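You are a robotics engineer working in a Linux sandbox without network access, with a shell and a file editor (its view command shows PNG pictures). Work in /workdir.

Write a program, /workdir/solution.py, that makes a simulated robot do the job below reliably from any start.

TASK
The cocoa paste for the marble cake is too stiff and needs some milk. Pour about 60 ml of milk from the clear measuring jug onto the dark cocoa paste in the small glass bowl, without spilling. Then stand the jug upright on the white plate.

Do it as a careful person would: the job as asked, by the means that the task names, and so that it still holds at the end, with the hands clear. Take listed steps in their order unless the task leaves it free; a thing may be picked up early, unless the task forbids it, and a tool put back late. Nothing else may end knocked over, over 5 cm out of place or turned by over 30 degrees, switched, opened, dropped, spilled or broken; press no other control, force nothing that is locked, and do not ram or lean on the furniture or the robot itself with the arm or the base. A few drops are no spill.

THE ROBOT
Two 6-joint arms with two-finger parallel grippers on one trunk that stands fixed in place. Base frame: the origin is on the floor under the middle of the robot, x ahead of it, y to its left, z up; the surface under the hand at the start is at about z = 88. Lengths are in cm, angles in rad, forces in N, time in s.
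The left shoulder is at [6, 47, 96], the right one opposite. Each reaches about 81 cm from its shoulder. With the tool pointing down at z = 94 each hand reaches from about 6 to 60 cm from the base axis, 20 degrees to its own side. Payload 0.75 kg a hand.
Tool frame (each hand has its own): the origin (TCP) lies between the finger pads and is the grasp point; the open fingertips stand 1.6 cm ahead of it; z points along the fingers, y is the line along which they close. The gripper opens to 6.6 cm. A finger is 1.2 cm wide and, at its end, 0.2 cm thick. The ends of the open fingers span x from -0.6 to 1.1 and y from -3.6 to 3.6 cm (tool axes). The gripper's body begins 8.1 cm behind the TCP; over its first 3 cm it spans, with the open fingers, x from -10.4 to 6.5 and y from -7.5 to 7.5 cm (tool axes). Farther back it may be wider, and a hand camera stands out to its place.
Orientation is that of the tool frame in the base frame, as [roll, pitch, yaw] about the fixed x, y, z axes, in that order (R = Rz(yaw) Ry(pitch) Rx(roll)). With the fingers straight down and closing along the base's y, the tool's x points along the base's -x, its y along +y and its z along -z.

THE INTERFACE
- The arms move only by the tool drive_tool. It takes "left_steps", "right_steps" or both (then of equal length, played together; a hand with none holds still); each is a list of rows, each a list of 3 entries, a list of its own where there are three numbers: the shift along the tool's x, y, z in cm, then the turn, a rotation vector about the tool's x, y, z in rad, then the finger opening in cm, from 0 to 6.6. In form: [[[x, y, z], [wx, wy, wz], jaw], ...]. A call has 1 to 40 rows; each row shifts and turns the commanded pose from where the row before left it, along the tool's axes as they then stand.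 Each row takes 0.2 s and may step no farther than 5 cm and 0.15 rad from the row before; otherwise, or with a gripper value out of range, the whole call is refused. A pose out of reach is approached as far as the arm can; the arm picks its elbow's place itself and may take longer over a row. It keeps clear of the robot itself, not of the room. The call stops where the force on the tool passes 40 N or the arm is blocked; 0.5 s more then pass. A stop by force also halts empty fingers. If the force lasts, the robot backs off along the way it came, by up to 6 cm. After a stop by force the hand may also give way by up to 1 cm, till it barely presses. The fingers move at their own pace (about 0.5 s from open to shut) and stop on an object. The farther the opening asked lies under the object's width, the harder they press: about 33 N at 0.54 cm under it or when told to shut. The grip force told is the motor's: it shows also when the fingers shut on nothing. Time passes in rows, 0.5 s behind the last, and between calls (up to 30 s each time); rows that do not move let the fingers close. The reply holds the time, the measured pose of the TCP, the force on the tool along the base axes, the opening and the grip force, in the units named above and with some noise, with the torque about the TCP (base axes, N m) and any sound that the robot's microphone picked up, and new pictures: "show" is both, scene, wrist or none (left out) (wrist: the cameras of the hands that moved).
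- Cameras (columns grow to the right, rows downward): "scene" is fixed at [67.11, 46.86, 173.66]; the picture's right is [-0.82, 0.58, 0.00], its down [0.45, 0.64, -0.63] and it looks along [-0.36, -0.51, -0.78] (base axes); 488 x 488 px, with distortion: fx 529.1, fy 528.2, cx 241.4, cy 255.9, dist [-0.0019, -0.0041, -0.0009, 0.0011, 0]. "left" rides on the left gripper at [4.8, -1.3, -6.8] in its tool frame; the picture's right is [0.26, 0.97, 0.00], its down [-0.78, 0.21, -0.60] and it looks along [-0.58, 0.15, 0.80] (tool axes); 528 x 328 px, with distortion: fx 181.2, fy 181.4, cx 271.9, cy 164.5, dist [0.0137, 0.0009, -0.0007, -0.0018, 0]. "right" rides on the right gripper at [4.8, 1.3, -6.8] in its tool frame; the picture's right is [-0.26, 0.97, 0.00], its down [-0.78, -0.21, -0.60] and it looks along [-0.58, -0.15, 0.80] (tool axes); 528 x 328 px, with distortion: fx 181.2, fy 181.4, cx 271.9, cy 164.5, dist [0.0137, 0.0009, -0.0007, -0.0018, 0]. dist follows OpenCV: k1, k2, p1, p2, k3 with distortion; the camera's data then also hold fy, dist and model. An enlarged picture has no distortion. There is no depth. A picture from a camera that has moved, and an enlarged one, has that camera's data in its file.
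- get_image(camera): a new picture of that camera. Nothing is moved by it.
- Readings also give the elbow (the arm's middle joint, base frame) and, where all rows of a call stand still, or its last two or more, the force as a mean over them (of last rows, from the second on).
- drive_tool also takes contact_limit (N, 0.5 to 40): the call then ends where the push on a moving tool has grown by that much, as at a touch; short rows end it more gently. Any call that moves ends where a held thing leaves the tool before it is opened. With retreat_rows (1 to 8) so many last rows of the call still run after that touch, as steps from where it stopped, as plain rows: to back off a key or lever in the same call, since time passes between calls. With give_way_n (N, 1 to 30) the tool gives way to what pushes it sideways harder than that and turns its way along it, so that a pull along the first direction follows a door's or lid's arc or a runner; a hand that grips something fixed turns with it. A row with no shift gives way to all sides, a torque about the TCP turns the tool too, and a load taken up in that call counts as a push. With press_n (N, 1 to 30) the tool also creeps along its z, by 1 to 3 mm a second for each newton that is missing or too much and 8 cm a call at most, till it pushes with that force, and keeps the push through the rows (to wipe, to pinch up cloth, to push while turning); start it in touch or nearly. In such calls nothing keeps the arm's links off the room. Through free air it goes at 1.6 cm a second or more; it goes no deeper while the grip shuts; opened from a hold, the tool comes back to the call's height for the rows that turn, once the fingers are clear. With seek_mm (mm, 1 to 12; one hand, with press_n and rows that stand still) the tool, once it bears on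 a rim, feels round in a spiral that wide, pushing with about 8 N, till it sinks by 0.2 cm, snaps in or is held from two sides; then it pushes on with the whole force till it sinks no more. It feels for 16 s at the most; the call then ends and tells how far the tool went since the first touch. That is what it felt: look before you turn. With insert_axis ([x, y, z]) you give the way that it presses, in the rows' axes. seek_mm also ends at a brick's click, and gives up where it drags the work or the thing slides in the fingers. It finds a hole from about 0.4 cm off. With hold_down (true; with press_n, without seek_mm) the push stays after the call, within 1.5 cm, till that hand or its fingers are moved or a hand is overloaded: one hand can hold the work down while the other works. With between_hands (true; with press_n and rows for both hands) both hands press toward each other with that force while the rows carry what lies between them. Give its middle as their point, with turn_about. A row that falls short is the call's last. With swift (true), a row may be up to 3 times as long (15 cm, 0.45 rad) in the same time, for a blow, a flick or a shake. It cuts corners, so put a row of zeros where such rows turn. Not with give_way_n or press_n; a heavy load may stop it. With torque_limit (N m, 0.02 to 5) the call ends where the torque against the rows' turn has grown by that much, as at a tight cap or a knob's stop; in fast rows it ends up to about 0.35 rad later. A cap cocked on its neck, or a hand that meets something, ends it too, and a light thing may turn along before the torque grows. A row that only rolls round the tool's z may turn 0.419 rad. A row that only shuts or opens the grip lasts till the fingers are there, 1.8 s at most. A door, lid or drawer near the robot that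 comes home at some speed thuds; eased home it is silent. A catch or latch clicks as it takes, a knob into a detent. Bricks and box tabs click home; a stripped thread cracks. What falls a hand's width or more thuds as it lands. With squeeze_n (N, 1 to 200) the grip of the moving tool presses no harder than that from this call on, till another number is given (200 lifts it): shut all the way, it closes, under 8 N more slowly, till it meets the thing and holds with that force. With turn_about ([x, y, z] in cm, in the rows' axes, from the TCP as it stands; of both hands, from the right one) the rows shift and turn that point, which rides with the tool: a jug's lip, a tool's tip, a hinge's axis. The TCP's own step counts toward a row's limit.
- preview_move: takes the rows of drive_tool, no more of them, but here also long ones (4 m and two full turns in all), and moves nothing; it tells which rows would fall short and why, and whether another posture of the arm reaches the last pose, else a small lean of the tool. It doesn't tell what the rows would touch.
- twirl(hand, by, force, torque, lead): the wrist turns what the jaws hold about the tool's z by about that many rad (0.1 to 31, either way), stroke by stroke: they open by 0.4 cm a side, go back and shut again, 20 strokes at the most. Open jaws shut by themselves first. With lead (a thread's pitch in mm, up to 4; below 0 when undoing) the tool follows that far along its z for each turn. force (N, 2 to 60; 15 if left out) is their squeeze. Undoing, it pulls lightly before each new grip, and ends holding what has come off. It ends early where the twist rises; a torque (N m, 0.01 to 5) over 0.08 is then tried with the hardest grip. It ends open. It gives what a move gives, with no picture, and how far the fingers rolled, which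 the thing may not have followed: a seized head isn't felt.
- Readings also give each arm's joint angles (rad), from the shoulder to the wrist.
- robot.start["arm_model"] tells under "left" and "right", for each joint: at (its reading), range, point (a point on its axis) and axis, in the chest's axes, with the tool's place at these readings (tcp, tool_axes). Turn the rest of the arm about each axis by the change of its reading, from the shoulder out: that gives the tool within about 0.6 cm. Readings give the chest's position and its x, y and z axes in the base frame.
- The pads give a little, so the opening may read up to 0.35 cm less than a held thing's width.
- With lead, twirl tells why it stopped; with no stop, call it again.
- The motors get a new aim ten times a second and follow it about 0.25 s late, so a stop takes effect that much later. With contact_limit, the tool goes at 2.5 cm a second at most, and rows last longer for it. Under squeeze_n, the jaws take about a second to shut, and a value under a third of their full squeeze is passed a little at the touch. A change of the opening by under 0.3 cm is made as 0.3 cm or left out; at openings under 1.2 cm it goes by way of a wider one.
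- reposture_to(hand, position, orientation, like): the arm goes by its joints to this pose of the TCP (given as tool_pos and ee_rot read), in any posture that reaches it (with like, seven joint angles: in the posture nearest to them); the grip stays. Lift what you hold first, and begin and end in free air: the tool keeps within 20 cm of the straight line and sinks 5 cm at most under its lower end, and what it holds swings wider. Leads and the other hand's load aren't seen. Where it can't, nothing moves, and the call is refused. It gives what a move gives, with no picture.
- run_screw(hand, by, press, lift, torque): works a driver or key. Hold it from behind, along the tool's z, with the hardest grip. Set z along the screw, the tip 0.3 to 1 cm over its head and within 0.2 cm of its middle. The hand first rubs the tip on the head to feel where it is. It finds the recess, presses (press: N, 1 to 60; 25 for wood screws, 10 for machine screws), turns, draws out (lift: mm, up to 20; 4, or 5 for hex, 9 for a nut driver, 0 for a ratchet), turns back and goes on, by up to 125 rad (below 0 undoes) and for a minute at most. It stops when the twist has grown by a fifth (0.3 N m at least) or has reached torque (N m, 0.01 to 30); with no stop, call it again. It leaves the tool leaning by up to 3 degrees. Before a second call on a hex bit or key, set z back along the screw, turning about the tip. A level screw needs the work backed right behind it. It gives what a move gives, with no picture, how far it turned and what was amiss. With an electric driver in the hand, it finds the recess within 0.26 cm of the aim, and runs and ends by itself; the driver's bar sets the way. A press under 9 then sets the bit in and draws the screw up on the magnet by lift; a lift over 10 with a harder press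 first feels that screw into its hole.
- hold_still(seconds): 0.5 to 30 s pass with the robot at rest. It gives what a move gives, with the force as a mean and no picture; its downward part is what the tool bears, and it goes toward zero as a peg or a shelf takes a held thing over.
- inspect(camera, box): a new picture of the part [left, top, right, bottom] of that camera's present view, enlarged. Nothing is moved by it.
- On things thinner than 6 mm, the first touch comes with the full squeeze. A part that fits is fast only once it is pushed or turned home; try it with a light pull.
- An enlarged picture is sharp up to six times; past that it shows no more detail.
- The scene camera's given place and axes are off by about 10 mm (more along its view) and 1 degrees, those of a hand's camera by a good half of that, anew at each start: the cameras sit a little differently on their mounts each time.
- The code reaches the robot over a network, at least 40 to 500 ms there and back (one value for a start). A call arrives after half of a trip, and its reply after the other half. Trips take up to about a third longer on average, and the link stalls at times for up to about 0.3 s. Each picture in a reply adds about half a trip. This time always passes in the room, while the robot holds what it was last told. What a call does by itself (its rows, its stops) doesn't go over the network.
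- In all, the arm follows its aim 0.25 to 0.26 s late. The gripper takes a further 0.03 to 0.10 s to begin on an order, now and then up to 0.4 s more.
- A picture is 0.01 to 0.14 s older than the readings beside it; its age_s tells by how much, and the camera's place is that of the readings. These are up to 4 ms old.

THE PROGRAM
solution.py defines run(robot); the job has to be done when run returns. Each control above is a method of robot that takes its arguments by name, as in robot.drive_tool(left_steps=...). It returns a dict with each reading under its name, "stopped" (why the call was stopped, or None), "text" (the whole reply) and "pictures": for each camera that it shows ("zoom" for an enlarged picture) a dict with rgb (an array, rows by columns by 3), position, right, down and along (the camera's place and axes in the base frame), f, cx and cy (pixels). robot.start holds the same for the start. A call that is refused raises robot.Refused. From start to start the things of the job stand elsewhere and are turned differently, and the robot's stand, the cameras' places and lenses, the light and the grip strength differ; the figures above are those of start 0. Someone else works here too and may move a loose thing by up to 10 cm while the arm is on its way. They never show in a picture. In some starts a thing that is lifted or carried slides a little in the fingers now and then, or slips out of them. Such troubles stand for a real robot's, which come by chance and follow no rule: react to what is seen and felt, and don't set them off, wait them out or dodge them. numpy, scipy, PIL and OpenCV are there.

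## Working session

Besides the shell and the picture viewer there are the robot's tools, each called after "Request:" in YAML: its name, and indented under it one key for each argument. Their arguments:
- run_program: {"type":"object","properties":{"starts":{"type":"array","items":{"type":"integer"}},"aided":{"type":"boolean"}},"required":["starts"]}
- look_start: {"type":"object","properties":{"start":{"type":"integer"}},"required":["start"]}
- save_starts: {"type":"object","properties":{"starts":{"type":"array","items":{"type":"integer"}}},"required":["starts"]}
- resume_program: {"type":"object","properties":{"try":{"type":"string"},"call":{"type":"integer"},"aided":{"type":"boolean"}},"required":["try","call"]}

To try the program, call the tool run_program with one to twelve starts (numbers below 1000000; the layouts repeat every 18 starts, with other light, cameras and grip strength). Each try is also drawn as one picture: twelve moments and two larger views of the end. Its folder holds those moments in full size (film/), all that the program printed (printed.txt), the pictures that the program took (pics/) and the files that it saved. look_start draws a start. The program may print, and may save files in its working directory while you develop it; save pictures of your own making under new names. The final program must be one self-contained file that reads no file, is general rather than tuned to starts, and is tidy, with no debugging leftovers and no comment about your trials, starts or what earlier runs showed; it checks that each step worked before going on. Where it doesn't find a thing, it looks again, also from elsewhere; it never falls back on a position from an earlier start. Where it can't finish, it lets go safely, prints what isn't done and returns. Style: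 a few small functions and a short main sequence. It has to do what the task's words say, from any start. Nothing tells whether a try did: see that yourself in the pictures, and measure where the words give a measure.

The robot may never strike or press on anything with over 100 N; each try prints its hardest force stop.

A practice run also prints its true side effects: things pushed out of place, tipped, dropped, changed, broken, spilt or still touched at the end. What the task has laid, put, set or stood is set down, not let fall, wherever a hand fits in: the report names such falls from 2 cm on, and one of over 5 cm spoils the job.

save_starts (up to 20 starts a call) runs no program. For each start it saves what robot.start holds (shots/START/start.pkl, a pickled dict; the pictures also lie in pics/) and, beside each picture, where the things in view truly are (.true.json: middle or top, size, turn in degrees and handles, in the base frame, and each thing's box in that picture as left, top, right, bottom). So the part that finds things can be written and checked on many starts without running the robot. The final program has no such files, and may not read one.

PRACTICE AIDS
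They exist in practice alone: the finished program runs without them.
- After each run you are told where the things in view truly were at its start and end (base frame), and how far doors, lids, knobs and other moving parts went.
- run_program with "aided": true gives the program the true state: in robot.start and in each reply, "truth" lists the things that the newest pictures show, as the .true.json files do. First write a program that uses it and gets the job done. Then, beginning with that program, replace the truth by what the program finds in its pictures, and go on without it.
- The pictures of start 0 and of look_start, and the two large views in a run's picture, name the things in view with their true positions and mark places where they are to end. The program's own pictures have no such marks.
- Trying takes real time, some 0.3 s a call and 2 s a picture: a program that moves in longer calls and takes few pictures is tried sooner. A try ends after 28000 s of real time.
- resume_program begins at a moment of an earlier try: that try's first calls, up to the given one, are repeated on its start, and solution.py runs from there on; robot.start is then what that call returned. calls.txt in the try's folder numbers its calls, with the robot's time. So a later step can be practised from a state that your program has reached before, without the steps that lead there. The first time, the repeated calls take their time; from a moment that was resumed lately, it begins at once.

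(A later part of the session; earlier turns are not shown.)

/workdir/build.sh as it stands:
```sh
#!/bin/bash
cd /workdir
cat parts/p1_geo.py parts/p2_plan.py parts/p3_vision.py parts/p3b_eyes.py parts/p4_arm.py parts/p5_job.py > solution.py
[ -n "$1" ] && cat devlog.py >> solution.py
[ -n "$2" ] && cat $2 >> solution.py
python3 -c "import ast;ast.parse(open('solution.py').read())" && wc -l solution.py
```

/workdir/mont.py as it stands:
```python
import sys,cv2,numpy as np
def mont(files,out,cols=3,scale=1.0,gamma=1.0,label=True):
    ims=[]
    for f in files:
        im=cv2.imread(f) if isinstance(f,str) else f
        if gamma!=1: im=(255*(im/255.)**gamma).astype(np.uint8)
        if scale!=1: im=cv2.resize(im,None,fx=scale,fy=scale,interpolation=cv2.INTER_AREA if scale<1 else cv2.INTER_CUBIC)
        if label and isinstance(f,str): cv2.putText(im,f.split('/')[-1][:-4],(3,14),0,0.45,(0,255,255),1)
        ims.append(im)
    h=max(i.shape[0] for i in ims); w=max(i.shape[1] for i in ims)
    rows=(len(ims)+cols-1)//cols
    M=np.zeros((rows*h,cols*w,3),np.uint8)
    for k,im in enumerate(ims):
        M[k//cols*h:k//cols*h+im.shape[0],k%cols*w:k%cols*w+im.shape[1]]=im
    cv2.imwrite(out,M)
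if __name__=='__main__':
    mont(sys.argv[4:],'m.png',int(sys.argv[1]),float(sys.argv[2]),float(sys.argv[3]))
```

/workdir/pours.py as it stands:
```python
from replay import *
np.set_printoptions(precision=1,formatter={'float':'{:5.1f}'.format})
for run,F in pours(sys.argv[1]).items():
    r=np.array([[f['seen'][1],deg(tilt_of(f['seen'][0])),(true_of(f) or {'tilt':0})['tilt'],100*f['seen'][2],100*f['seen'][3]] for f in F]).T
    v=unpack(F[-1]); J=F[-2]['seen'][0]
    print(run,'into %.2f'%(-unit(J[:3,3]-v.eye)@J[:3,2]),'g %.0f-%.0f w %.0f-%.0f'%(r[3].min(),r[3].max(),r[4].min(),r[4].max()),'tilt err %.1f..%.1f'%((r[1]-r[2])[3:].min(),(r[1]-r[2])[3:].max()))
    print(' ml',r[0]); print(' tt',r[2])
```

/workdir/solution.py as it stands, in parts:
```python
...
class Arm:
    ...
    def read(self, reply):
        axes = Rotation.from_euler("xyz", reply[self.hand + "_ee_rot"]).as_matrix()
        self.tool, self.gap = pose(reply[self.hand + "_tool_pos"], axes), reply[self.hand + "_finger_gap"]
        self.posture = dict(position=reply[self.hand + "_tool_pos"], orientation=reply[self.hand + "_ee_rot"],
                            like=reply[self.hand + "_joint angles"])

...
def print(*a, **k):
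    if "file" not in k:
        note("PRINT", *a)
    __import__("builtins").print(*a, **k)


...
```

Request:
run_program:
  starts: [38,3]
  aided: true

```text
start 38: the program ran to its end; ended at 282 s after 146 calls; force stops 0; side effects: none; picture: runs/042_start38/film.png
truly, at the start (base frame, cm): measuring jug middle [36.5, -5.5, 95.2], turned -176.0 degrees; small glass bowl middle [51.4, -30.8, 92.5], turned -74.0 degrees; side plate middle [64.0, 1.0, 89.0], turned -90.0 degrees; kitchen scale tare button middle [41.6, 59.2, 89.9], slid to -0.0 (shut 0.0, open 0.2); kitchen scale middle [50.0, 65.0, 88.9], turned -88.0 degrees; whisk middle [53.5, 21.0, 90.7], turned -87.0 degrees
truly, at the end (base frame, cm): measuring jug middle [51.5, 63.4, 97.0], turned -133.0 degrees; small glass bowl middle [51.4, -30.8, 92.5], turned -74.0 degrees; side plate middle [64.0, 1.0, 89.0], turned -90.0 degrees; kitchen scale tare button middle [41.6, 59.2, 89.9], slid to -0.0 (shut 0.0, open 0.2); kitchen scale middle [50.0, 65.0, 88.9], turned -88.0 degrees; top tool cabinet drawer middle [48.8, 51.5, 76.2], slid to 0.0 (shut 0.0, open 47.5)
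truly, parts that move: kitchen scale tare button slides from 0 (shut) to 2 (open) mm: -0 at the start, -0 to -0 on the way, -0 at the end; baking cupboard drawer slides from 0 (shut) to 475 (open) mm: 0 at the start, 0 to 0 on the way, 0 at the end; stand mixer beater turns from 0 (shut) to 180 (open) degrees: 0 at the start, 0 to 0 on the way, 0 at the end; top tool cabinet drawer slides from 0 (shut) to 475 (open) mm: 0 at the start, 0 to 0 on the way, 0 at the end; stand mixer head turns from 0 (shut) to 50 (open) degrees: -0 at the start, -0 to -0 on the way, -0 at the end; second tool cabinet drawer slides from 0 (shut) to 475 (open) mm: 0 at the start, 0 to 0 on the way, 0 at the end
Poured 57 ml.

start 3: the program ran to its end; ended at 402 s after 218 calls; force stops 0; side effects: none; picture: runs/042_start3/film.png
truly, at the start (base frame, cm): measuring jug middle [36.0, -6.7, 95.2], turned -3.0 degrees; small glass bowl middle [49.5, -28.8, 92.5], turned -111.0 degrees; side plate middle [64.0, 1.0, 89.0], turned -90.0 degrees; kitchen scale tare button middle [41.6, 59.2, 89.9], slid to -0.0 (shut 0.0, open 0.2); kitchen scale middle [50.0, 65.0, 88.9], turned -88.0 degrees; whisk middle [53.5, 21.0, 90.7], turned -87.0 degrees
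truly, at the end (base frame, cm): measuring jug middle [51.5, 63.5, 97.0], turned -127.0 degrees; small glass bowl middle [49.5, -28.8, 92.5], turned -111.0 degrees; side plate middle [64.0, 1.0, 89.0], turned -90.0 degrees; kitchen scale tare button middle [41.6, 59.2, 89.9], slid to -0.0 (shut 0.0, open 0.2); kitchen scale middle [50.0, 65.0, 88.9], turned -88.0 degrees; top tool cabinet drawer middle [48.8, 51.5, 76.2], slid to 0.0 (shut 0.0, open 47.5)
truly, parts that move: kitchen scale tare button slides from 0 (shut) to 2 (open) mm: -0 at the start, -0 to -0 on the way, -0 at the end; baking cupboard drawer slides from 0 (shut) to 475 (open) mm: 0 at the start, 0 to 0 on the way, 0 at the end; stand mixer beater turns from 0 (shut) to 180 (open) degrees: 0 at the start, 0 to 0 on the way, 0 at the end; top tool cabinet drawer slides from 0 (shut) to 475 (open) mm: 0 at the start, 0 to 0 on the way, 0 at the end; stand mixer head turns from 0 (shut) to 50 (open) degrees: -0 at the start, -0 to -0 on the way, -0 at the end; second tool cabinet drawer slides from 0 (shut) to 475 (open) mm: 0 at the start, 0 to 0 on the way, 0 at the end
Poured 61 ml.
```

```bash
cd /workdir; python mont.py 4 0.9 0.8 runs/024_start38/w_before_left2.png runs/042_start38/w_after_left2.png runs/042_start38/w_after_scene2.png runs/042_start38/w_after_left.png runs/024_start3/w_before_left2.png runs/042_start3/w_after_left2.png runs/042_start3/w_after_scene2.png runs/042_start3/w_after_left.png; python pours.py '042*' | cut -c1-200
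```

```text
042_start3 into 0.87 g 72-81 w 66-79 tilt err -1.6..-0.4
 ml [142.1 136.3 135.0 136.9 137.1 139.5 133.8 118.6  97.5  85.0  78.3  75.6]
 tt [ 40.0  59.0  62.0  64.0  64.0  66.0  69.0  71.0  73.0  73.0  74.0  67.0]
042_start38 into 0.73 g 77-84 w 60-73 tilt err -0.7..0.4
 ml [119.4 110.3 113.4 110.2 108.2 109.2 109.5  90.6  72.5  62.0  54.9  49.5  53.0]
 tt [ 47.0  60.0  64.0  65.0  67.0  69.0  71.0  73.0  74.0  75.0  75.0  76.0  69.0]
```

View /workdir/m.png

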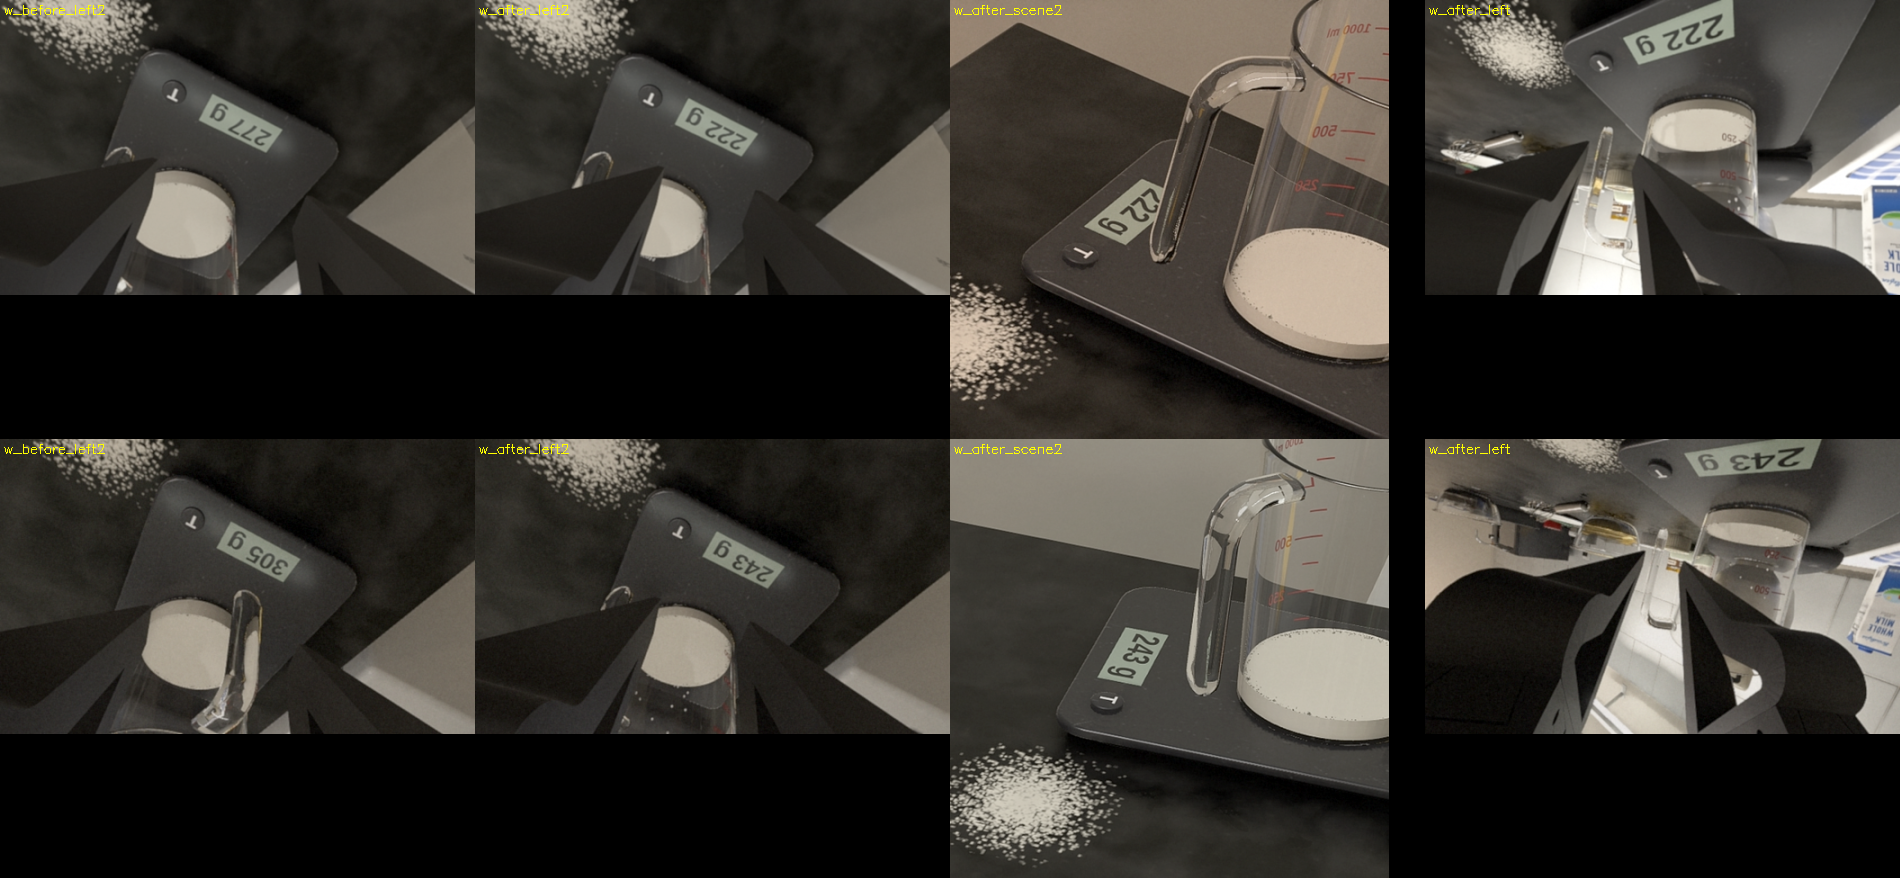

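```bash
cd /workdir; ./build.sh; python -m pyflakes solution.py 2>&1 | head; awk 'length>120{print FILENAME": "FNR": "length}' solution.py; python - <<'E'
import ast,re
src=open('/workdir/solution.py').read(); t=ast.parse(src)
names=set()
for n in ast.walk(t):
    if isinstance(n,(ast.FunctionDef,ast.ClassDef)): names.add(n.name)
for n in t.body:
    if isinstance(n,ast.Assign):
        for x in ast.walk(n.targets[0]):
            if isinstance(x,ast.Name): names.add(x.id)
print("used once:",[n for n in names if len(re.findall(r"\b%s\b"%n,src))<2])
print(sorted(((n.end_lineno-n.lineno+1,n.name) for n in ast.walk(t) if isinstance(n,ast.FunctionDef)),reverse=True)[:10])
E
grep -n "#" solution.py; cat tnoise.py | head -40
```

```text
1164 solution.py
python3.13: No module named pyflakes
solution.py: 207: 122
solution.py: 287: 123
solution.py: 326: 122
solution.py: 455: 127
solution.py: 462: 121
solution.py: 514: 128
solution.py: 785: 122
solution.py: 1098: 121
solution.py: 1164: 129
used once: ['OTHER']
[(27, 'passage'), (25, 'run'), (18, 'watching_cost'), (18, 'approach'), (17, 'search'), (17, 'find'), (16, 'watch'), (16, 'swing'), (16, 'bring_to_brim'), (15, 'milk_surface')]
50:# ---------------------------------------------------------------- poses and kinematics
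177:# ---------------------------------------------------------------- planning
396:# ---------------------------------------------------------------- fitting outlines to pictures
519:# ---------------------------------------------------------------- the things' outlines
603:# ---------------------------------------------------------------- finding the things
746:# ---------------------------------------------------------------- moving an arm
818:# ---------------------------------------------------------------- the job
854:    # looking
937:    # taking the jug and setting it down
1059:    # pouring
from tplan import *
import copy
rng=np.random.default_rng(int(sys.argv[1])); mover=float(sys.argv[3]); bad=0
for k in range(int(sys.argv[2])):
    i=rng.integers(58); s,L=truth(i)
    e=np.r_[rng.normal(0,1.5,2),0]; P=[L.jug[:3,3]+e,L.bowl+e,L.plate+e]; w=-1
    if mover:
        while 1:
            w=rng.integers(3); d=rng.uniform(5,10)*about_z(rng.uniform(0,7))[:,0]; Q=list(P); Q[w]=P[w]+d
            if norm(Q[0]-Q[1])>17 and norm(Q[0]-Q[2])>18 and norm(Q[1]-Q[2])>20 and Q[0][0]>29 and Q[1][0]>30: P=Q; break
    L=Layout(L.eye,standing(P[0],bearing(L.jug[:3,0])),P[1],P[2]); txt='%d L%d e%s w%d %s'%(i,i%18,e[:2],w,d[:2] if mover else '')
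    try:
        n,r=sim(L)
        if 'NOWAY' in r or max(float(x) for x in __import__('re').findall(r'\((\d+\.\d)',r))>5: print(txt,n,r)
    except Trouble as t: print(txt,'FAIL',t); bad+=1
print('bad',bad)
```

```bash
cd /workdir; for n in 207 287 326 455 462 514 785 1098; do sed -n "$((n-1)),$((n+1))p" solution.py; echo ---; done; (OMP_NUM_THREADS=1 python tnoise.py 5 120 0 | tail -8) & (OMP_NUM_THREADS=1 python tnoise.py 6 100 1 | tail -14); wait
```

```text
    def shift(self, by):
        self.bowl, self.plate, self.spare, self.back = self.bowl + by, self.plate + by, self.spare + by, self.back + by[0]

---
    above_start, above_end = lifted(hand, start, up), lifted(hand, end, down)
    return [line(start, above_start), swing(hand, above_start, above_end, hump), line(above_end, lifted(hand, end, hover))]

---
    return (0.5 * max(0, 3 - clear(milk)) + 0.3 * max(0, 2 - clear(apply(jug, JUG_HULL[2::3])))
            + 0.6 * max(0, 2.5 - white) + np.interp(into_mouth, [-0.7, -0.35, 0, 0.3, 0.65, 1], [1.5, 0.7, 1.5, 0, 0, 1]))

---
            self.fields[blur] = fields / np.hypot(abs(fields), 1.2)
        return lambda middles, normals, kinds: (self.fields[blur][(kinds, *self.cells(middles))] / normals ** (2 - kinds)).real

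---
                              np.float32(at.imag - side * normals.real[:, None]), cv2.INTER_LINEAR) * factor
                    for part, factor in ((field.real, 1), (field.imag, 1j)) for side in (-1, 1)) for field in self.edges]
        match = np.where(kinds[:, None] == GLASS, *both) / (2 * normals ** (2 - kinds))[:, None]
---
        middles, normals, weights, kinds = view.pieces(model(x))
        return view.profiles(middles, normals, kinds, np.arange(-1, 1.1, 0.5)).max(axis=1) ** 2 @ weights - PRIOR_WEIGHT * x @ x

---
            self.reset_aim()
            raise Stopped(f"the {self.hand} arm was {stopped}") if stopped else Trouble(f"the {self.hand} arm fell short")
        if self.jaw == 0 and not self.holds():
---
    def trickle(self):
        """Tilt by small steps till the milk in the jug is down to what it is to keep, then stop the flow and read it."""
        for _ in range(30):
---
25 L7 e[ 2.9 -0.2] w2 [ 4.2 -8.8] 1  r-1(0.0) POUR(0.6 y160 d44 w0.6) PLATE(10.4 y150)
5 L5 e[ 1.3 -2.1] w2 [9.4 3.3] FAIL no grip on the handle leads on from here
45 L9 e[2.4 1.5] w0 [ 2.2 -5.5] 4  l-1(0.0) >[36,17,140](0.3) l+1(0.5) >[36,10,-90](0.2) r+1(0.1) POUR(5.1 y-100 d48 w5.1) >[36,10,-90](0.1) l+1(0.2) PLATE(0.8 y-150)
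35 L17 e[ 0.8 -0.4] w2 [8.2 1.3] 3  l-1(0.0) >[38,1,110](0.1) r-1(0.4) POUR(0.6 y160 d38 w0.6) >[42,9,-180](0.0) l+1(0.0) PLATE(8.7 y-150)
50 L14 e[1.7 2.1] w1 [7.4 2.3] 3  l+1(0.0) >[41,-9,-180](0.0) r-1(0.0) POUR(7.6 y130 d57 w0.6) >[41,-9,-180](0.0) l+1(0.0) PLATE(1.2 y-150)
40 L4 e[-2.3 -1.2] w1 [6.  2.7] 3  l-1(0.0) >[32,13,140](0.6) r-1(0.4) POUR(0.7 y170 d48 w0.7) >[32,15,-180](0.5) l+1(0.1) PLATE(18.1 y-160)
41 L5 e[-0.2 -0.1] w1 [-6.3 -6.1] 2  r-1(0.7) POUR(6.8 y-170 d44 w6.6) >[45,12,170](0.5) l+1(0.0) PLATE(1.2 y-150)
39 L3 e[ 0.5 -1.8] w2 [-4.  -7.4] 2  l-1(11.2) >[31,-11,90](0.3) r-1(0.0) POUR(1.2 y130 d40 w1.0) PLATE(1.2 y150)
33 L15 e[-0.6 -0.5] w1 [-5.6  6.8] FAIL no grip on the handle leads on from here
22 L4 e[-1.9 -1.1] w2 [-4.3 -4.4] 2  l-1(0.0) >[32,15,140](0.4) l+1(0.4) POUR(2.1 y170 d54 w1.5) PLATE(18.1 y-160)
15 L15 e[-0.8 -1. ] w2 [7.7 1. ] 2  r+1(1.0) POUR(1.0 y-70 d36 w1.0) >[36,6,-100](0.2) l+1(0.1) PLATE(5.1 y-150)
43 L7 e[ 3.  -0.5] w2 [ 4.9 -3.9] FAIL no grip on the handle leads on from here
0 L0 e[-1.4 -2. ] w0 [-6.8  5.5] FAIL no grip on the handle leads on from here
bad 6
41 L5 e[-0.5 -1.6] w-1  3  l+1(0.3) >[38,7,140](0.4) r-1(0.1) POUR(7.3 y-160 d52 w6.7) >[38,7,140](0.1) l+1(0.4) PLATE(1.2 y-150)
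41 L5 e[-1.6 -1.9] w-1  3  l+1(0.3) >[37,7,140](0.4) r-1(0.1) POUR(7.3 y-160 d51 w6.8) >[37,7,140](0.1) l+1(0.4) PLATE(1.2 y-150)
bad 0
```

```bash
cd /workdir && cat build.sh && wc -l parts/* solution.py && sed -n 1,420p solution.py
```

```text
#!/bin/bash
cd /workdir
cat parts/p1_geo.py parts/p2_plan.py parts/p3_vision.py parts/p3b_eyes.py parts/p4_arm.py parts/p5_job.py > solution.py
[ -n "$1" ] && cat devlog.py >> solution.py
[ -n "$2" ] && cat $2 >> solution.py
python3 -c "import ast;ast.parse(open('solution.py').read())" && wc -l solution.py
   174 parts/p1_geo.py
   219 parts/p2_plan.py
   207 parts/p3_vision.py
   143 parts/p3b_eyes.py
    72 parts/p4_arm.py
   349 parts/p5_job.py
  1164 solution.py
  2328 total
"""Pour 60 ml of milk from the measuring jug onto the cocoa paste, then stand the jug on the plate.

Lengths are in cm, angles in rad. A pose is a 4 x 4 matrix in the base frame. The jug's frame has its
origin under the middle of its base, z up its axis and x toward its handle.
"""
from collections import namedtuple
from contextlib import suppress
from itertools import product

import cv2
import numpy as np
from numpy import radians as rad
from numpy.linalg import inv, norm
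from scipy.optimize import brentq
from scipy.spatial.transform import Rotation

WANTED_ML = 60.0
ATTEMPTS = 10
TABLE = 88.0

SHOULDER = {"left": np.array([6.0, 47.0, 96.0]), "right": np.array([6.0, -47.0, 96.0])}
OTHER = {"left": "right", "right": "left"}
UPPER_ARM, FOREARM, HAND = 30.58, 30.0, 20.0
OPEN, NARROW, SNUG = 6.6, 3.6, 2.2
EMPTY_GAP, FINGERTIP_GAP = 0.1, 0.89
FAST, STEADY, SLOW = 3.5, 2.0, 1.2
MOST_LEAD = 6.0

JUG_HEIGHT, JUG_RADIUS = 14.4, 5.87
LIP = np.array([-7.05, 0.0, JUG_HEIGHT])
MIDDLE = np.array([1.0, 0.0, JUG_HEIGHT / 2])
GRIP_POINT = np.array([9.5, 0.0, 9.2])
GRIP_PITCH, GRIP_DEPTH, BAR_SLANT, SKEW = rad(25), 0.3, rad(2), rad(3.5)
BOWL_HEIGHT, BOWL_RADIUS = 9.0, 8.55
PLATE_HEIGHT, PLATE_RADIUS, PLATE_FLOOR = 1.9, 9.98, 0.6


class Trouble(Exception):
    """A step did not work."""


class Stopped(Trouble):
    """An arm has been stopped on its way."""


class Moved(Exception):
    """A thing is no longer where it was, so the way has to be planned anew."""


# ---------------------------------------------------------------- poses and kinematics

def pose(position=(0, 0, 0), rotation=np.eye(3)):
    matrix = np.eye(4)
    matrix[:3, :3], matrix[:3, 3] = rotation, position
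    return matrix


def about_y(angle):
    c, s = np.cos(angle), np.sin(angle)
    return np.array([[c, 0, s], [0, 1, 0], [-s, 0, c]])


def about_z(angle):
    c, s = np.cos(angle), np.sin(angle)
    return np.array([[c, -s, 0], [s, c, 0], [0, 0, 1]])


def turned(vector):
    return cv2.Rodrigues(np.array(vector, float))[0]


def turn_of(rotation):
    return Rotation.from_matrix(rotation).as_rotvec()


def apply(frame, points):
    return points @ frame[:3, :3].T + frame[:3, 3]


def raised(frame, height):
    return pose([0, 0, height]) @ frame


def carried_along(frame, start, end):
    """The pose, shifted and turned by what lies between two others."""
    return pose((frame + end - start)[:3, 3], end[:3, :3] @ start[:3, :3].T @ frame[:3, :3])


def apart(a, b, lever=12):
    """How far two poses differ, with a turn counted at the end of this lever."""
    return max(norm((a - b)[:3, 3]), lever * norm(turn_of(a[:3, :3].T @ b[:3, :3])))


def bearing(vector):
    return np.arctan2(vector[1], vector[0])


def wrapped(angle):
    return (angle + np.pi) % (2 * np.pi) - np.pi


def aimed(azimuth, pitch):
    """The tool's axes when its fingers point along the azimuth, pitched down, and close level."""
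    return about_z(azimuth) @ about_y(np.pi / 2 + pitch)


def standing(place, yaw, floor=TABLE):
    return pose([place[0], place[1], floor], about_z(yaw))


def wrist_of(hand, tool):
    return tool[:3, 3] - HAND * tool[:3, 2] - SHOULDER[hand]


def joints(hand, tool):
    """Waist, shoulder, elbow and the three wrist angles, with the wrist pitch positive."""
    wrist = wrist_of(hand, tool)
    reach = np.clip(norm(wrist), 5, UPPER_ARM + FOREARM - 0.01)
    rise = np.arctan2(wrist[2], np.hypot(wrist[0], wrist[1]))
    upper = rise + np.arccos((reach ** 2 + UPPER_ARM ** 2 - FOREARM ** 2) / (2 * reach * UPPER_ARM))
    fore = rise - np.arccos((reach ** 2 - UPPER_ARM ** 2 + FOREARM ** 2) / (2 * reach * FOREARM))
    m = about_y(fore) @ about_z(-bearing(wrist)) @ tool[:3, :3] @ about_y(-np.pi / 2)
    return np.array([bearing(wrist), 1.373 - upper, 0.197 + upper - fore, np.arctan2(m[1, 0], -m[2, 0]),
                     np.arccos(np.clip(m[0, 0], -1, 1)), np.arctan2(m[0, 1], m[0, 2])])


def arm_points(hand, tool):
    """Points along the upper arm and the forearm."""
    waist, shoulder = joints(hand, tool)[:2]
    elbow = UPPER_ARM * aimed(waist, shoulder - 1.373)[:, 2]
    return SHOULDER[hand] + np.vstack([np.linspace(0 * elbow, elbow, 7), np.linspace(elbow, wrist_of(hand, tool), 8)])


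def strain(hand, *tools):
    """How awkward the worst of these tool poses is for the arm; infinite where it cannot go."""
    worst = 0.0
    for tool in tools:
        reach, q = norm(wrist_of(hand, tool)), joints(hand, tool)
        rolled = max(abs(q[3]), abs(q[5]))
        near_limit = max(0, 20 - reach, reach - 56, 30 * max(0.2 - q[4], q[4] - 2.05, rolled - 2.85, -1.6 - q[1]))
        if near_limit > 4:
            return np.inf
        worst = max(worst, (max(0, reach - 49) / 7) ** 3 + 3 * max(0, 0.45 - q[4]) + max(0, q[4] - 1.6)
                    + 2 * max(0, rolled + 0.2 / q[4] - 2.5) + 2 * near_limit)
    return worst


def jumps(hand, tools):
    """Whether the wrist would have to flip between two of these poses."""
    return np.abs(np.diff([joints(hand, tool) for tool in tools], axis=0)).max() > 1.5


def line(start, end):
    """A straight path from one pose to another, as a function of 0..1."""
    turn = turn_of(end[:3, :3] @ start[:3, :3].T)
    return lambda u: pose(start[:3, 3] + u * (end - start)[:3, 3], turned(u * turn) @ start[:3, :3])


def swing(hand, start, end, hump=0.0):
    """A path round the shoulder on which the tool's heading, pitch and roll change evenly."""
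    def polar(tool):
        wrist = wrist_of(hand, tool)
        heading = bearing(tool[:3, 1]) - np.pi / 2
        rest = Rotation.from_matrix(about_z(-heading) @ tool[:3, :3] @ about_y(-np.pi / 2)).as_euler("ZXY")
        return np.array([bearing(wrist), norm(wrist[:2]), tool[2, 3], wrapped(heading - bearing(wrist)), *rest[1:]])

    def path(u):
        azimuth, radius, height, heading, roll, pitch = (1 - u) * first + u * last
        axes = Rotation.from_euler("ZXY", [azimuth + heading, roll, pitch + np.pi / 2]).as_matrix()
        place = SHOULDER[hand] + radius * about_z(azimuth)[:, 0] + HAND * axes[:, 2]
        return pose([place[0], place[1], height + hump * np.sin(np.pi * u)], axes)

    first, last = polar(start), polar(end)
    return path


# ---------------------------------------------------------------- planning

Grip = namedtuple("Grip", "hand side pitch")
GRIPS = [Grip(hand, side, GRIP_PITCH) for hand in SHOULDER for side in (1, -1)]
YAWS = rad(np.arange(-180, 180, 10))
STAND_OFF, BACK_OFF = pose([2.8, 0, -11.2], about_y(rad(20))), pose([0, 0, -4.9])
HOVER, SAFE_HEIGHT = 6.0, TABLE + 11
HAND_HULL = np.array([*product((-3, 2, 6.5), (-7.5, -3.7, 0, 3.7, 7.5), (-8.1, -11)),
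                      *product((-10.4, -7), (-3, 3), (-8.1, -11)), *product((-4, 4), (-4, 0, 4), (-15, -19, -23)),
                      *product((0,), (-2.5, 2.5), (1.6, -3))])
JUG_HULL = np.array([[radius * np.cos(a), radius * np.sin(a), z] for a in YAWS[::3]
                     for radius, z in ((5, 0), (5.5, 7), (6.3, JUG_HEIGHT))] + [[10, 0, 3], [10, 0, 13]])


class Layout:
    """Where things stand: the scene camera, the jug's pose (None while it is held), the bowl and the plate.

    back: where the crowded back of the table begins. spare: places on its free front, between the three things.
    poor_yaws: the jug's yaws at which a pour has not worked. poor_grips: those tried in vain where the jug stands.
    """

    def __init__(self, eye, jug, bowl, plate):
        self.eye, self.jug, self.bowl, self.plate = eye, jug, bowl, plate
        self.poor_yaws, self.poor_grips = [], []
        home, self.back = jug[:3, 3], plate[0] - 8
        front = min(home[0], bowl[0], plate[0] - 30)
        self.spare = np.array([*product(np.linspace(front, max(home[0], front + 8), 3),
                                        np.linspace(bowl[1] - 4, max(home[1], plate[1]), 10), [TABLE])])

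    def shift(self, by):
        self.bowl, self.plate, self.spare, self.back = self.bowl + by, self.plate + by, self.spare + by, self.back + by[0]


def backed(tool, distance):
    return tool @ pose([0, 0, -distance])


def in_hand(grip):
    """The tool in the jug's frame: it comes from the side and puts one finger through the handle."""
    return backed(pose(GRIP_POINT, about_y(BAR_SLANT) @ aimed(grip.side * np.pi / 2, grip.pitch)), -GRIP_DEPTH)


def skewed(tool, grip):
    """The tool turned a little about its fingers, so that the gripper's body keeps off the jug's wall."""
    return pose(tool[:3, 3], about_z(grip.side * SKEW) @ tool[:3, :3])


def lifted(hand, tool, height):
    """The tool so much higher, and drawn toward the shoulder if the arm would be stretched out."""
    wrist = wrist_of(hand, raised(tool, height))
    inward = np.clip(norm(wrist) - 54, 0, 0.7 * height)
    return pose([0, 0, height] - inward * about_z(bearing(wrist))[:, 0]) @ tool


def parked(hand):
    """Out of the way at the arm's own side, with the hand's camera looking at the wall."""
    outward = np.sign(SHOULDER[hand][1]) * rad(60)
    return pose(SHOULDER[hand] + 38 * about_z(outward)[:, 0] + [0, 0, 27], aimed(outward, rad(25)))


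def lookout(hand):
    """Above the table's front edge, with the hand's camera looking over the table."""
    side = np.sign(SHOULDER[hand][1])
    return pose([28, 28 * side, 123], aimed(-side * rad(35), rad(52)))


def gap_to_post(points, place, radius, height):
    return np.maximum(norm(points[:, :2] - place[:2], axis=1) - radius, points[:, 2] - TABLE - height).min()


def room(points, layout):
    """The least room between these points and the bowl, or the crowded back of the table beside the plate."""
    beside = np.maximum(layout.back - points[:, 0], 13.5 - norm(points[:, :2] - layout.plate[:2], axis=1))
    back = np.maximum(beside, points[:, 2] - TABLE - 10.5).min()
    return min(gap_to_post(points, layout.bowl, BOWL_RADIUS, BOWL_HEIGHT), back + 1)


def sight_gap(eye, targets, points):
    """How near these points come to the lines of sight from the eye to the targets."""
    rays = targets - eye
    share = np.clip((points - eye) @ rays.T / (rays ** 2).sum(axis=1), 0, 1)
    return norm(points[:, None] - eye - share[..., None] * rays, axis=2).min()


def passage(hand, start, end, layout, load, hover):
    """Paths that lead up, across and down to so high above the end. load: a held jug's hull, in the tool's axes."""
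    hull = np.vstack([HAND_HULL, *load])

    def cost(up, down, hump):
        path = swing(hand, lifted(hand, start, up), lifted(hand, end, down), hump)
        tools = [path(u) for u in np.linspace(0, 1, 25)]
        points = np.array([apply(tool, hull) for tool in tools])
        gap, lowest = room(np.vstack(points), layout), points[..., 2].min(axis=1)
        if layout.jug is not None:
            gap = min(gap, gap_to_post(np.vstack(points), layout.jug[:3, 3], JUG_RADIUS + 1, JUG_HEIGHT))
        if gap < 1 or lowest.min() < TABLE + 3 or jumps(hand, tools):
            return np.inf
        return (strain(hand, *tools[2:]) + 0.8 * max(0, 5 - gap) + 0.8 * (SAFE_HEIGHT - lowest).clip(0).mean()
                + 0.03 * (up + down + hump))

    def lifts(tool):
        aloft = apply(tool, hull)[:, 2].min() > SAFE_HEIGHT
        return [z for z in ((0, 4, 8) if aloft else (HOVER, 9, 13)) if strain(hand, lifted(hand, tool, z)) < np.inf]

    best = min([(cost(*choice), choice) for choice in product(lifts(start) or [HOVER], lifts(end), (0, 6, 14))],
               default=(np.inf, None))
    if best[0] == np.inf:
        raise Trouble(f"there is no clear way for the {hand} hand")
    up, down, hump = best[1]
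    above_start, above_end = lifted(hand, start, up), lifted(hand, end, down)
    return [line(start, above_start), swing(hand, above_start, above_end, hump), line(above_end, lifted(hand, end, hover))]


def standing_cost(grip, jug, layout):
    """What it costs to take the jug from this pose, or to leave it there, in this grip."""
    tool = jug @ in_hand(grip)
    before = tool @ STAND_OFF
    if strain(grip.hand, tool) == np.inf:
        return np.inf
    gap = min(room(apply(t, HAND_HULL), layout) for t in (tool, tool @ BACK_OFF, before))
    return (strain(grip.hand, tool, before, *(lifted(grip.hand, t, HOVER) for t in (tool, before)))
            + np.interp(gap, [0, 1, 3.5], [20, 1.25, 0], left=np.inf) + max(0, -tool[0, 2] - 0.3))


def pouring(bowl, yaw, tilt):
    """The jug's pose over the bowl. It turns about its grip point and is higher while its base swings by."""
    lip = np.array([bowl[0], bowl[1], TABLE + BOWL_HEIGHT + 3]) + 0.5 * about_z(yaw)[:, 0]
    pivot = lip + about_z(yaw) @ about_y(-rad(75)) @ (GRIP_POINT - LIP)
    pivot[2] += np.interp(tilt, rad([0, 40, 56, 70]), [1, 3.5, 3.5, 0])
    return pose(pivot, about_z(yaw) @ about_y(-tilt)) @ pose(-GRIP_POINT)


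def watching_cost(grip, jug, layout):
    """How badly the scene camera would see the tilted jug's milk: hidden, against something white or edge on."""
    tool = jug @ in_hand(grip)
    milk = apply(jug, np.array([[-2, -4.5, 0], [-2, 4.5, 0], [-4, -3, 7], [-4, 3, 7], [-5, 0, 0], [-6, 0, 12]]))
    hand, arm = apply(tool, HAND_HULL[:-4]), arm_points(grip.hand, tool)

    def clear(targets):
        return min(sight_gap(layout.eye, targets, hand) - 1.5, sight_gap(layout.eye, targets, arm) - 5)

    if clear(milk) < 0:
        return np.inf
    rays = milk[:5] - layout.eye
    behind = milk[:5] + rays * ((TABLE + 2.5 - milk[:5, 2]) / rays[:, 2])[:, None]
    white = min(norm(behind[:, :2] - layout.bowl[:2], axis=1).min() - 6.5,
                norm(behind[:, :2] - layout.plate[:2], axis=1).min() - PLATE_RADIUS)
    into_mouth = -rays[4] @ jug[:3, 2] / norm(rays[4])
    return (0.5 * max(0, 3 - clear(milk)) + 0.3 * max(0, 2 - clear(apply(jug, JUG_HULL[2::3])))
            + 0.6 * max(0, 2.5 - white) + np.interp(into_mouth, [-0.7, -0.35, 0, 0.3, 0.65, 1], [1.5, 0.7, 1.5, 0, 0, 1]))


def pour_plan(grip, layout):
    """Cost and the jug's yaw for the best pour in this grip."""
    def cost(yaw):
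        tools = [pouring(layout.bowl, yaw, tilt) @ in_hand(grip) for tilt in rad([0, 20, 40, 55, 70, 85])]
        awkward = strain(grip.hand, *tools)
        if awkward == np.inf or jumps(grip.hand, tools):
            return np.inf
        failures = sum(np.cos(yaw - other) > 0.85 for other in layout.poor_yaws)
        return 1.5 * awkward + 3 * failures + watching_cost(grip, pouring(layout.bowl, yaw, rad(75)), layout)

    return min((cost(yaw), yaw) for yaw in YAWS)


def plate_plan(grip, layout):
    """Cost and the jug's yaw for standing it on the plate, with the hand on the robot's side."""
    return min((standing_cost(grip, standing(layout.plate, yaw, TABLE + PLATE_FLOOR), layout), yaw)
               for yaw in YAWS if np.cos(yaw) < -0.7)


def resting_poses(layout):
    """Poses for setting the jug down to change grips, on the free front of the table."""
    places = [p for p in layout.spare if min(norm(p - layout.bowl), norm(p - layout.plate)) > 17.5]
    jugs = [standing(place, yaw) for place in places for yaw in YAWS]
    return [jug for jug in jugs if room(apply(jug, JUG_HULL[-2:]), layout) > 3]


class Routes:
    """The cheapest chains of grips that lead to the pour, if that is still to do, and on to the plate."""

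    REGRIP = 1.5

    def __init__(self, layout, poured, present_grip):
        self.layout, grips = layout, {*GRIPS, present_grip} - {None}
        rests = resting_poses(layout)
        costs = {grip: np.array([standing_cost(grip, jug, layout) for jug in rests]) for grip in grips}
        unease = np.array([max(0, jug[0, 0]) + 0.1 * max(0, 21 - norm(jug[:3, 3] - layout.bowl)) for jug in rests])
        self.change = {(a, b): min(zip(self.REGRIP + costs[a] + costs[b] + unease, rests), key=lambda way: way[0],
                                   default=(np.inf, None)) for a, b in product(grips, GRIPS)}
        self.to_go = self.chains({grip: plate_plan(grip, layout)[0] for grip in grips})
        if not poured:
            self.to_go = self.chains({grip: pour_plan(grip, layout)[0] + self.to_go[grip][0] for grip in grips})

    def chains(self, goal_costs):
        """For each grip: the cost to the goal, and the next grip (None if it serves as it is)."""
        best = {grip: (cost, None) for grip, cost in goal_costs.items()}
        for _, a, b in product(range(3), goal_costs, GRIPS):
            if self.change[a, b][0] + best[b][0] < best[a][0]:
                best[a] = (self.change[a, b][0] + best[b][0], b)
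        return best

    def first_grip(self):
        cost, grip = min((standing_cost(grip, self.layout.jug, self.layout) + self.to_go[grip][0]
                          + 2 * self.layout.poor_grips.count(grip), grip) for grip in GRIPS)
        if cost == np.inf:
            raise Trouble("no grip on the handle leads on from here")
        return grip

    def resting_pose(self, grip):
        """Where to set the jug down for the next grip; None if this grip serves."""
        cost, following = self.to_go[grip]
        if cost == np.inf:
            raise Trouble("this grip leads nowhere")
        return following and self.change[grip, following][1]




# ---------------------------------------------------------------- fitting outlines to pictures

GLASS, WHITE = 0, 1
SCHEDULES, WHITE_BLUR = ((20, 10, 5, 2.5), (10, 5, 2.5), (5, 5, 2.5)), 8
PRIOR_WEIGHT, EDGE_TRUST = 15, 0.015
RANDOM = np.random.default_rng(0)


def slope(image):
    smooth = cv2.GaussianBlur(image.astype(np.float32), (0, 0), 0.7)
    return cv2.Sobel(smooth, -1, 1, 0, scale=1 / 8) + 1j * cv2.Sobel(smooth, -1, 0, 1, scale=1 / 8)


def blurred(field, width):
    return cv2.GaussianBlur(field.real, (0, 0), width) + 1j * cv2.GaussianBlur(field.imag, (0, 0), width)


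class View:
    """A picture without distortion and the edges in it. A pixel is the complex number column + 1j * row.

    An outline is a list of (curve, kind). A GLASS curve matches any faint line; a WHITE one matches an edge
    that has the brighter side on its left.
    """

    def __init__(self, picture):
```

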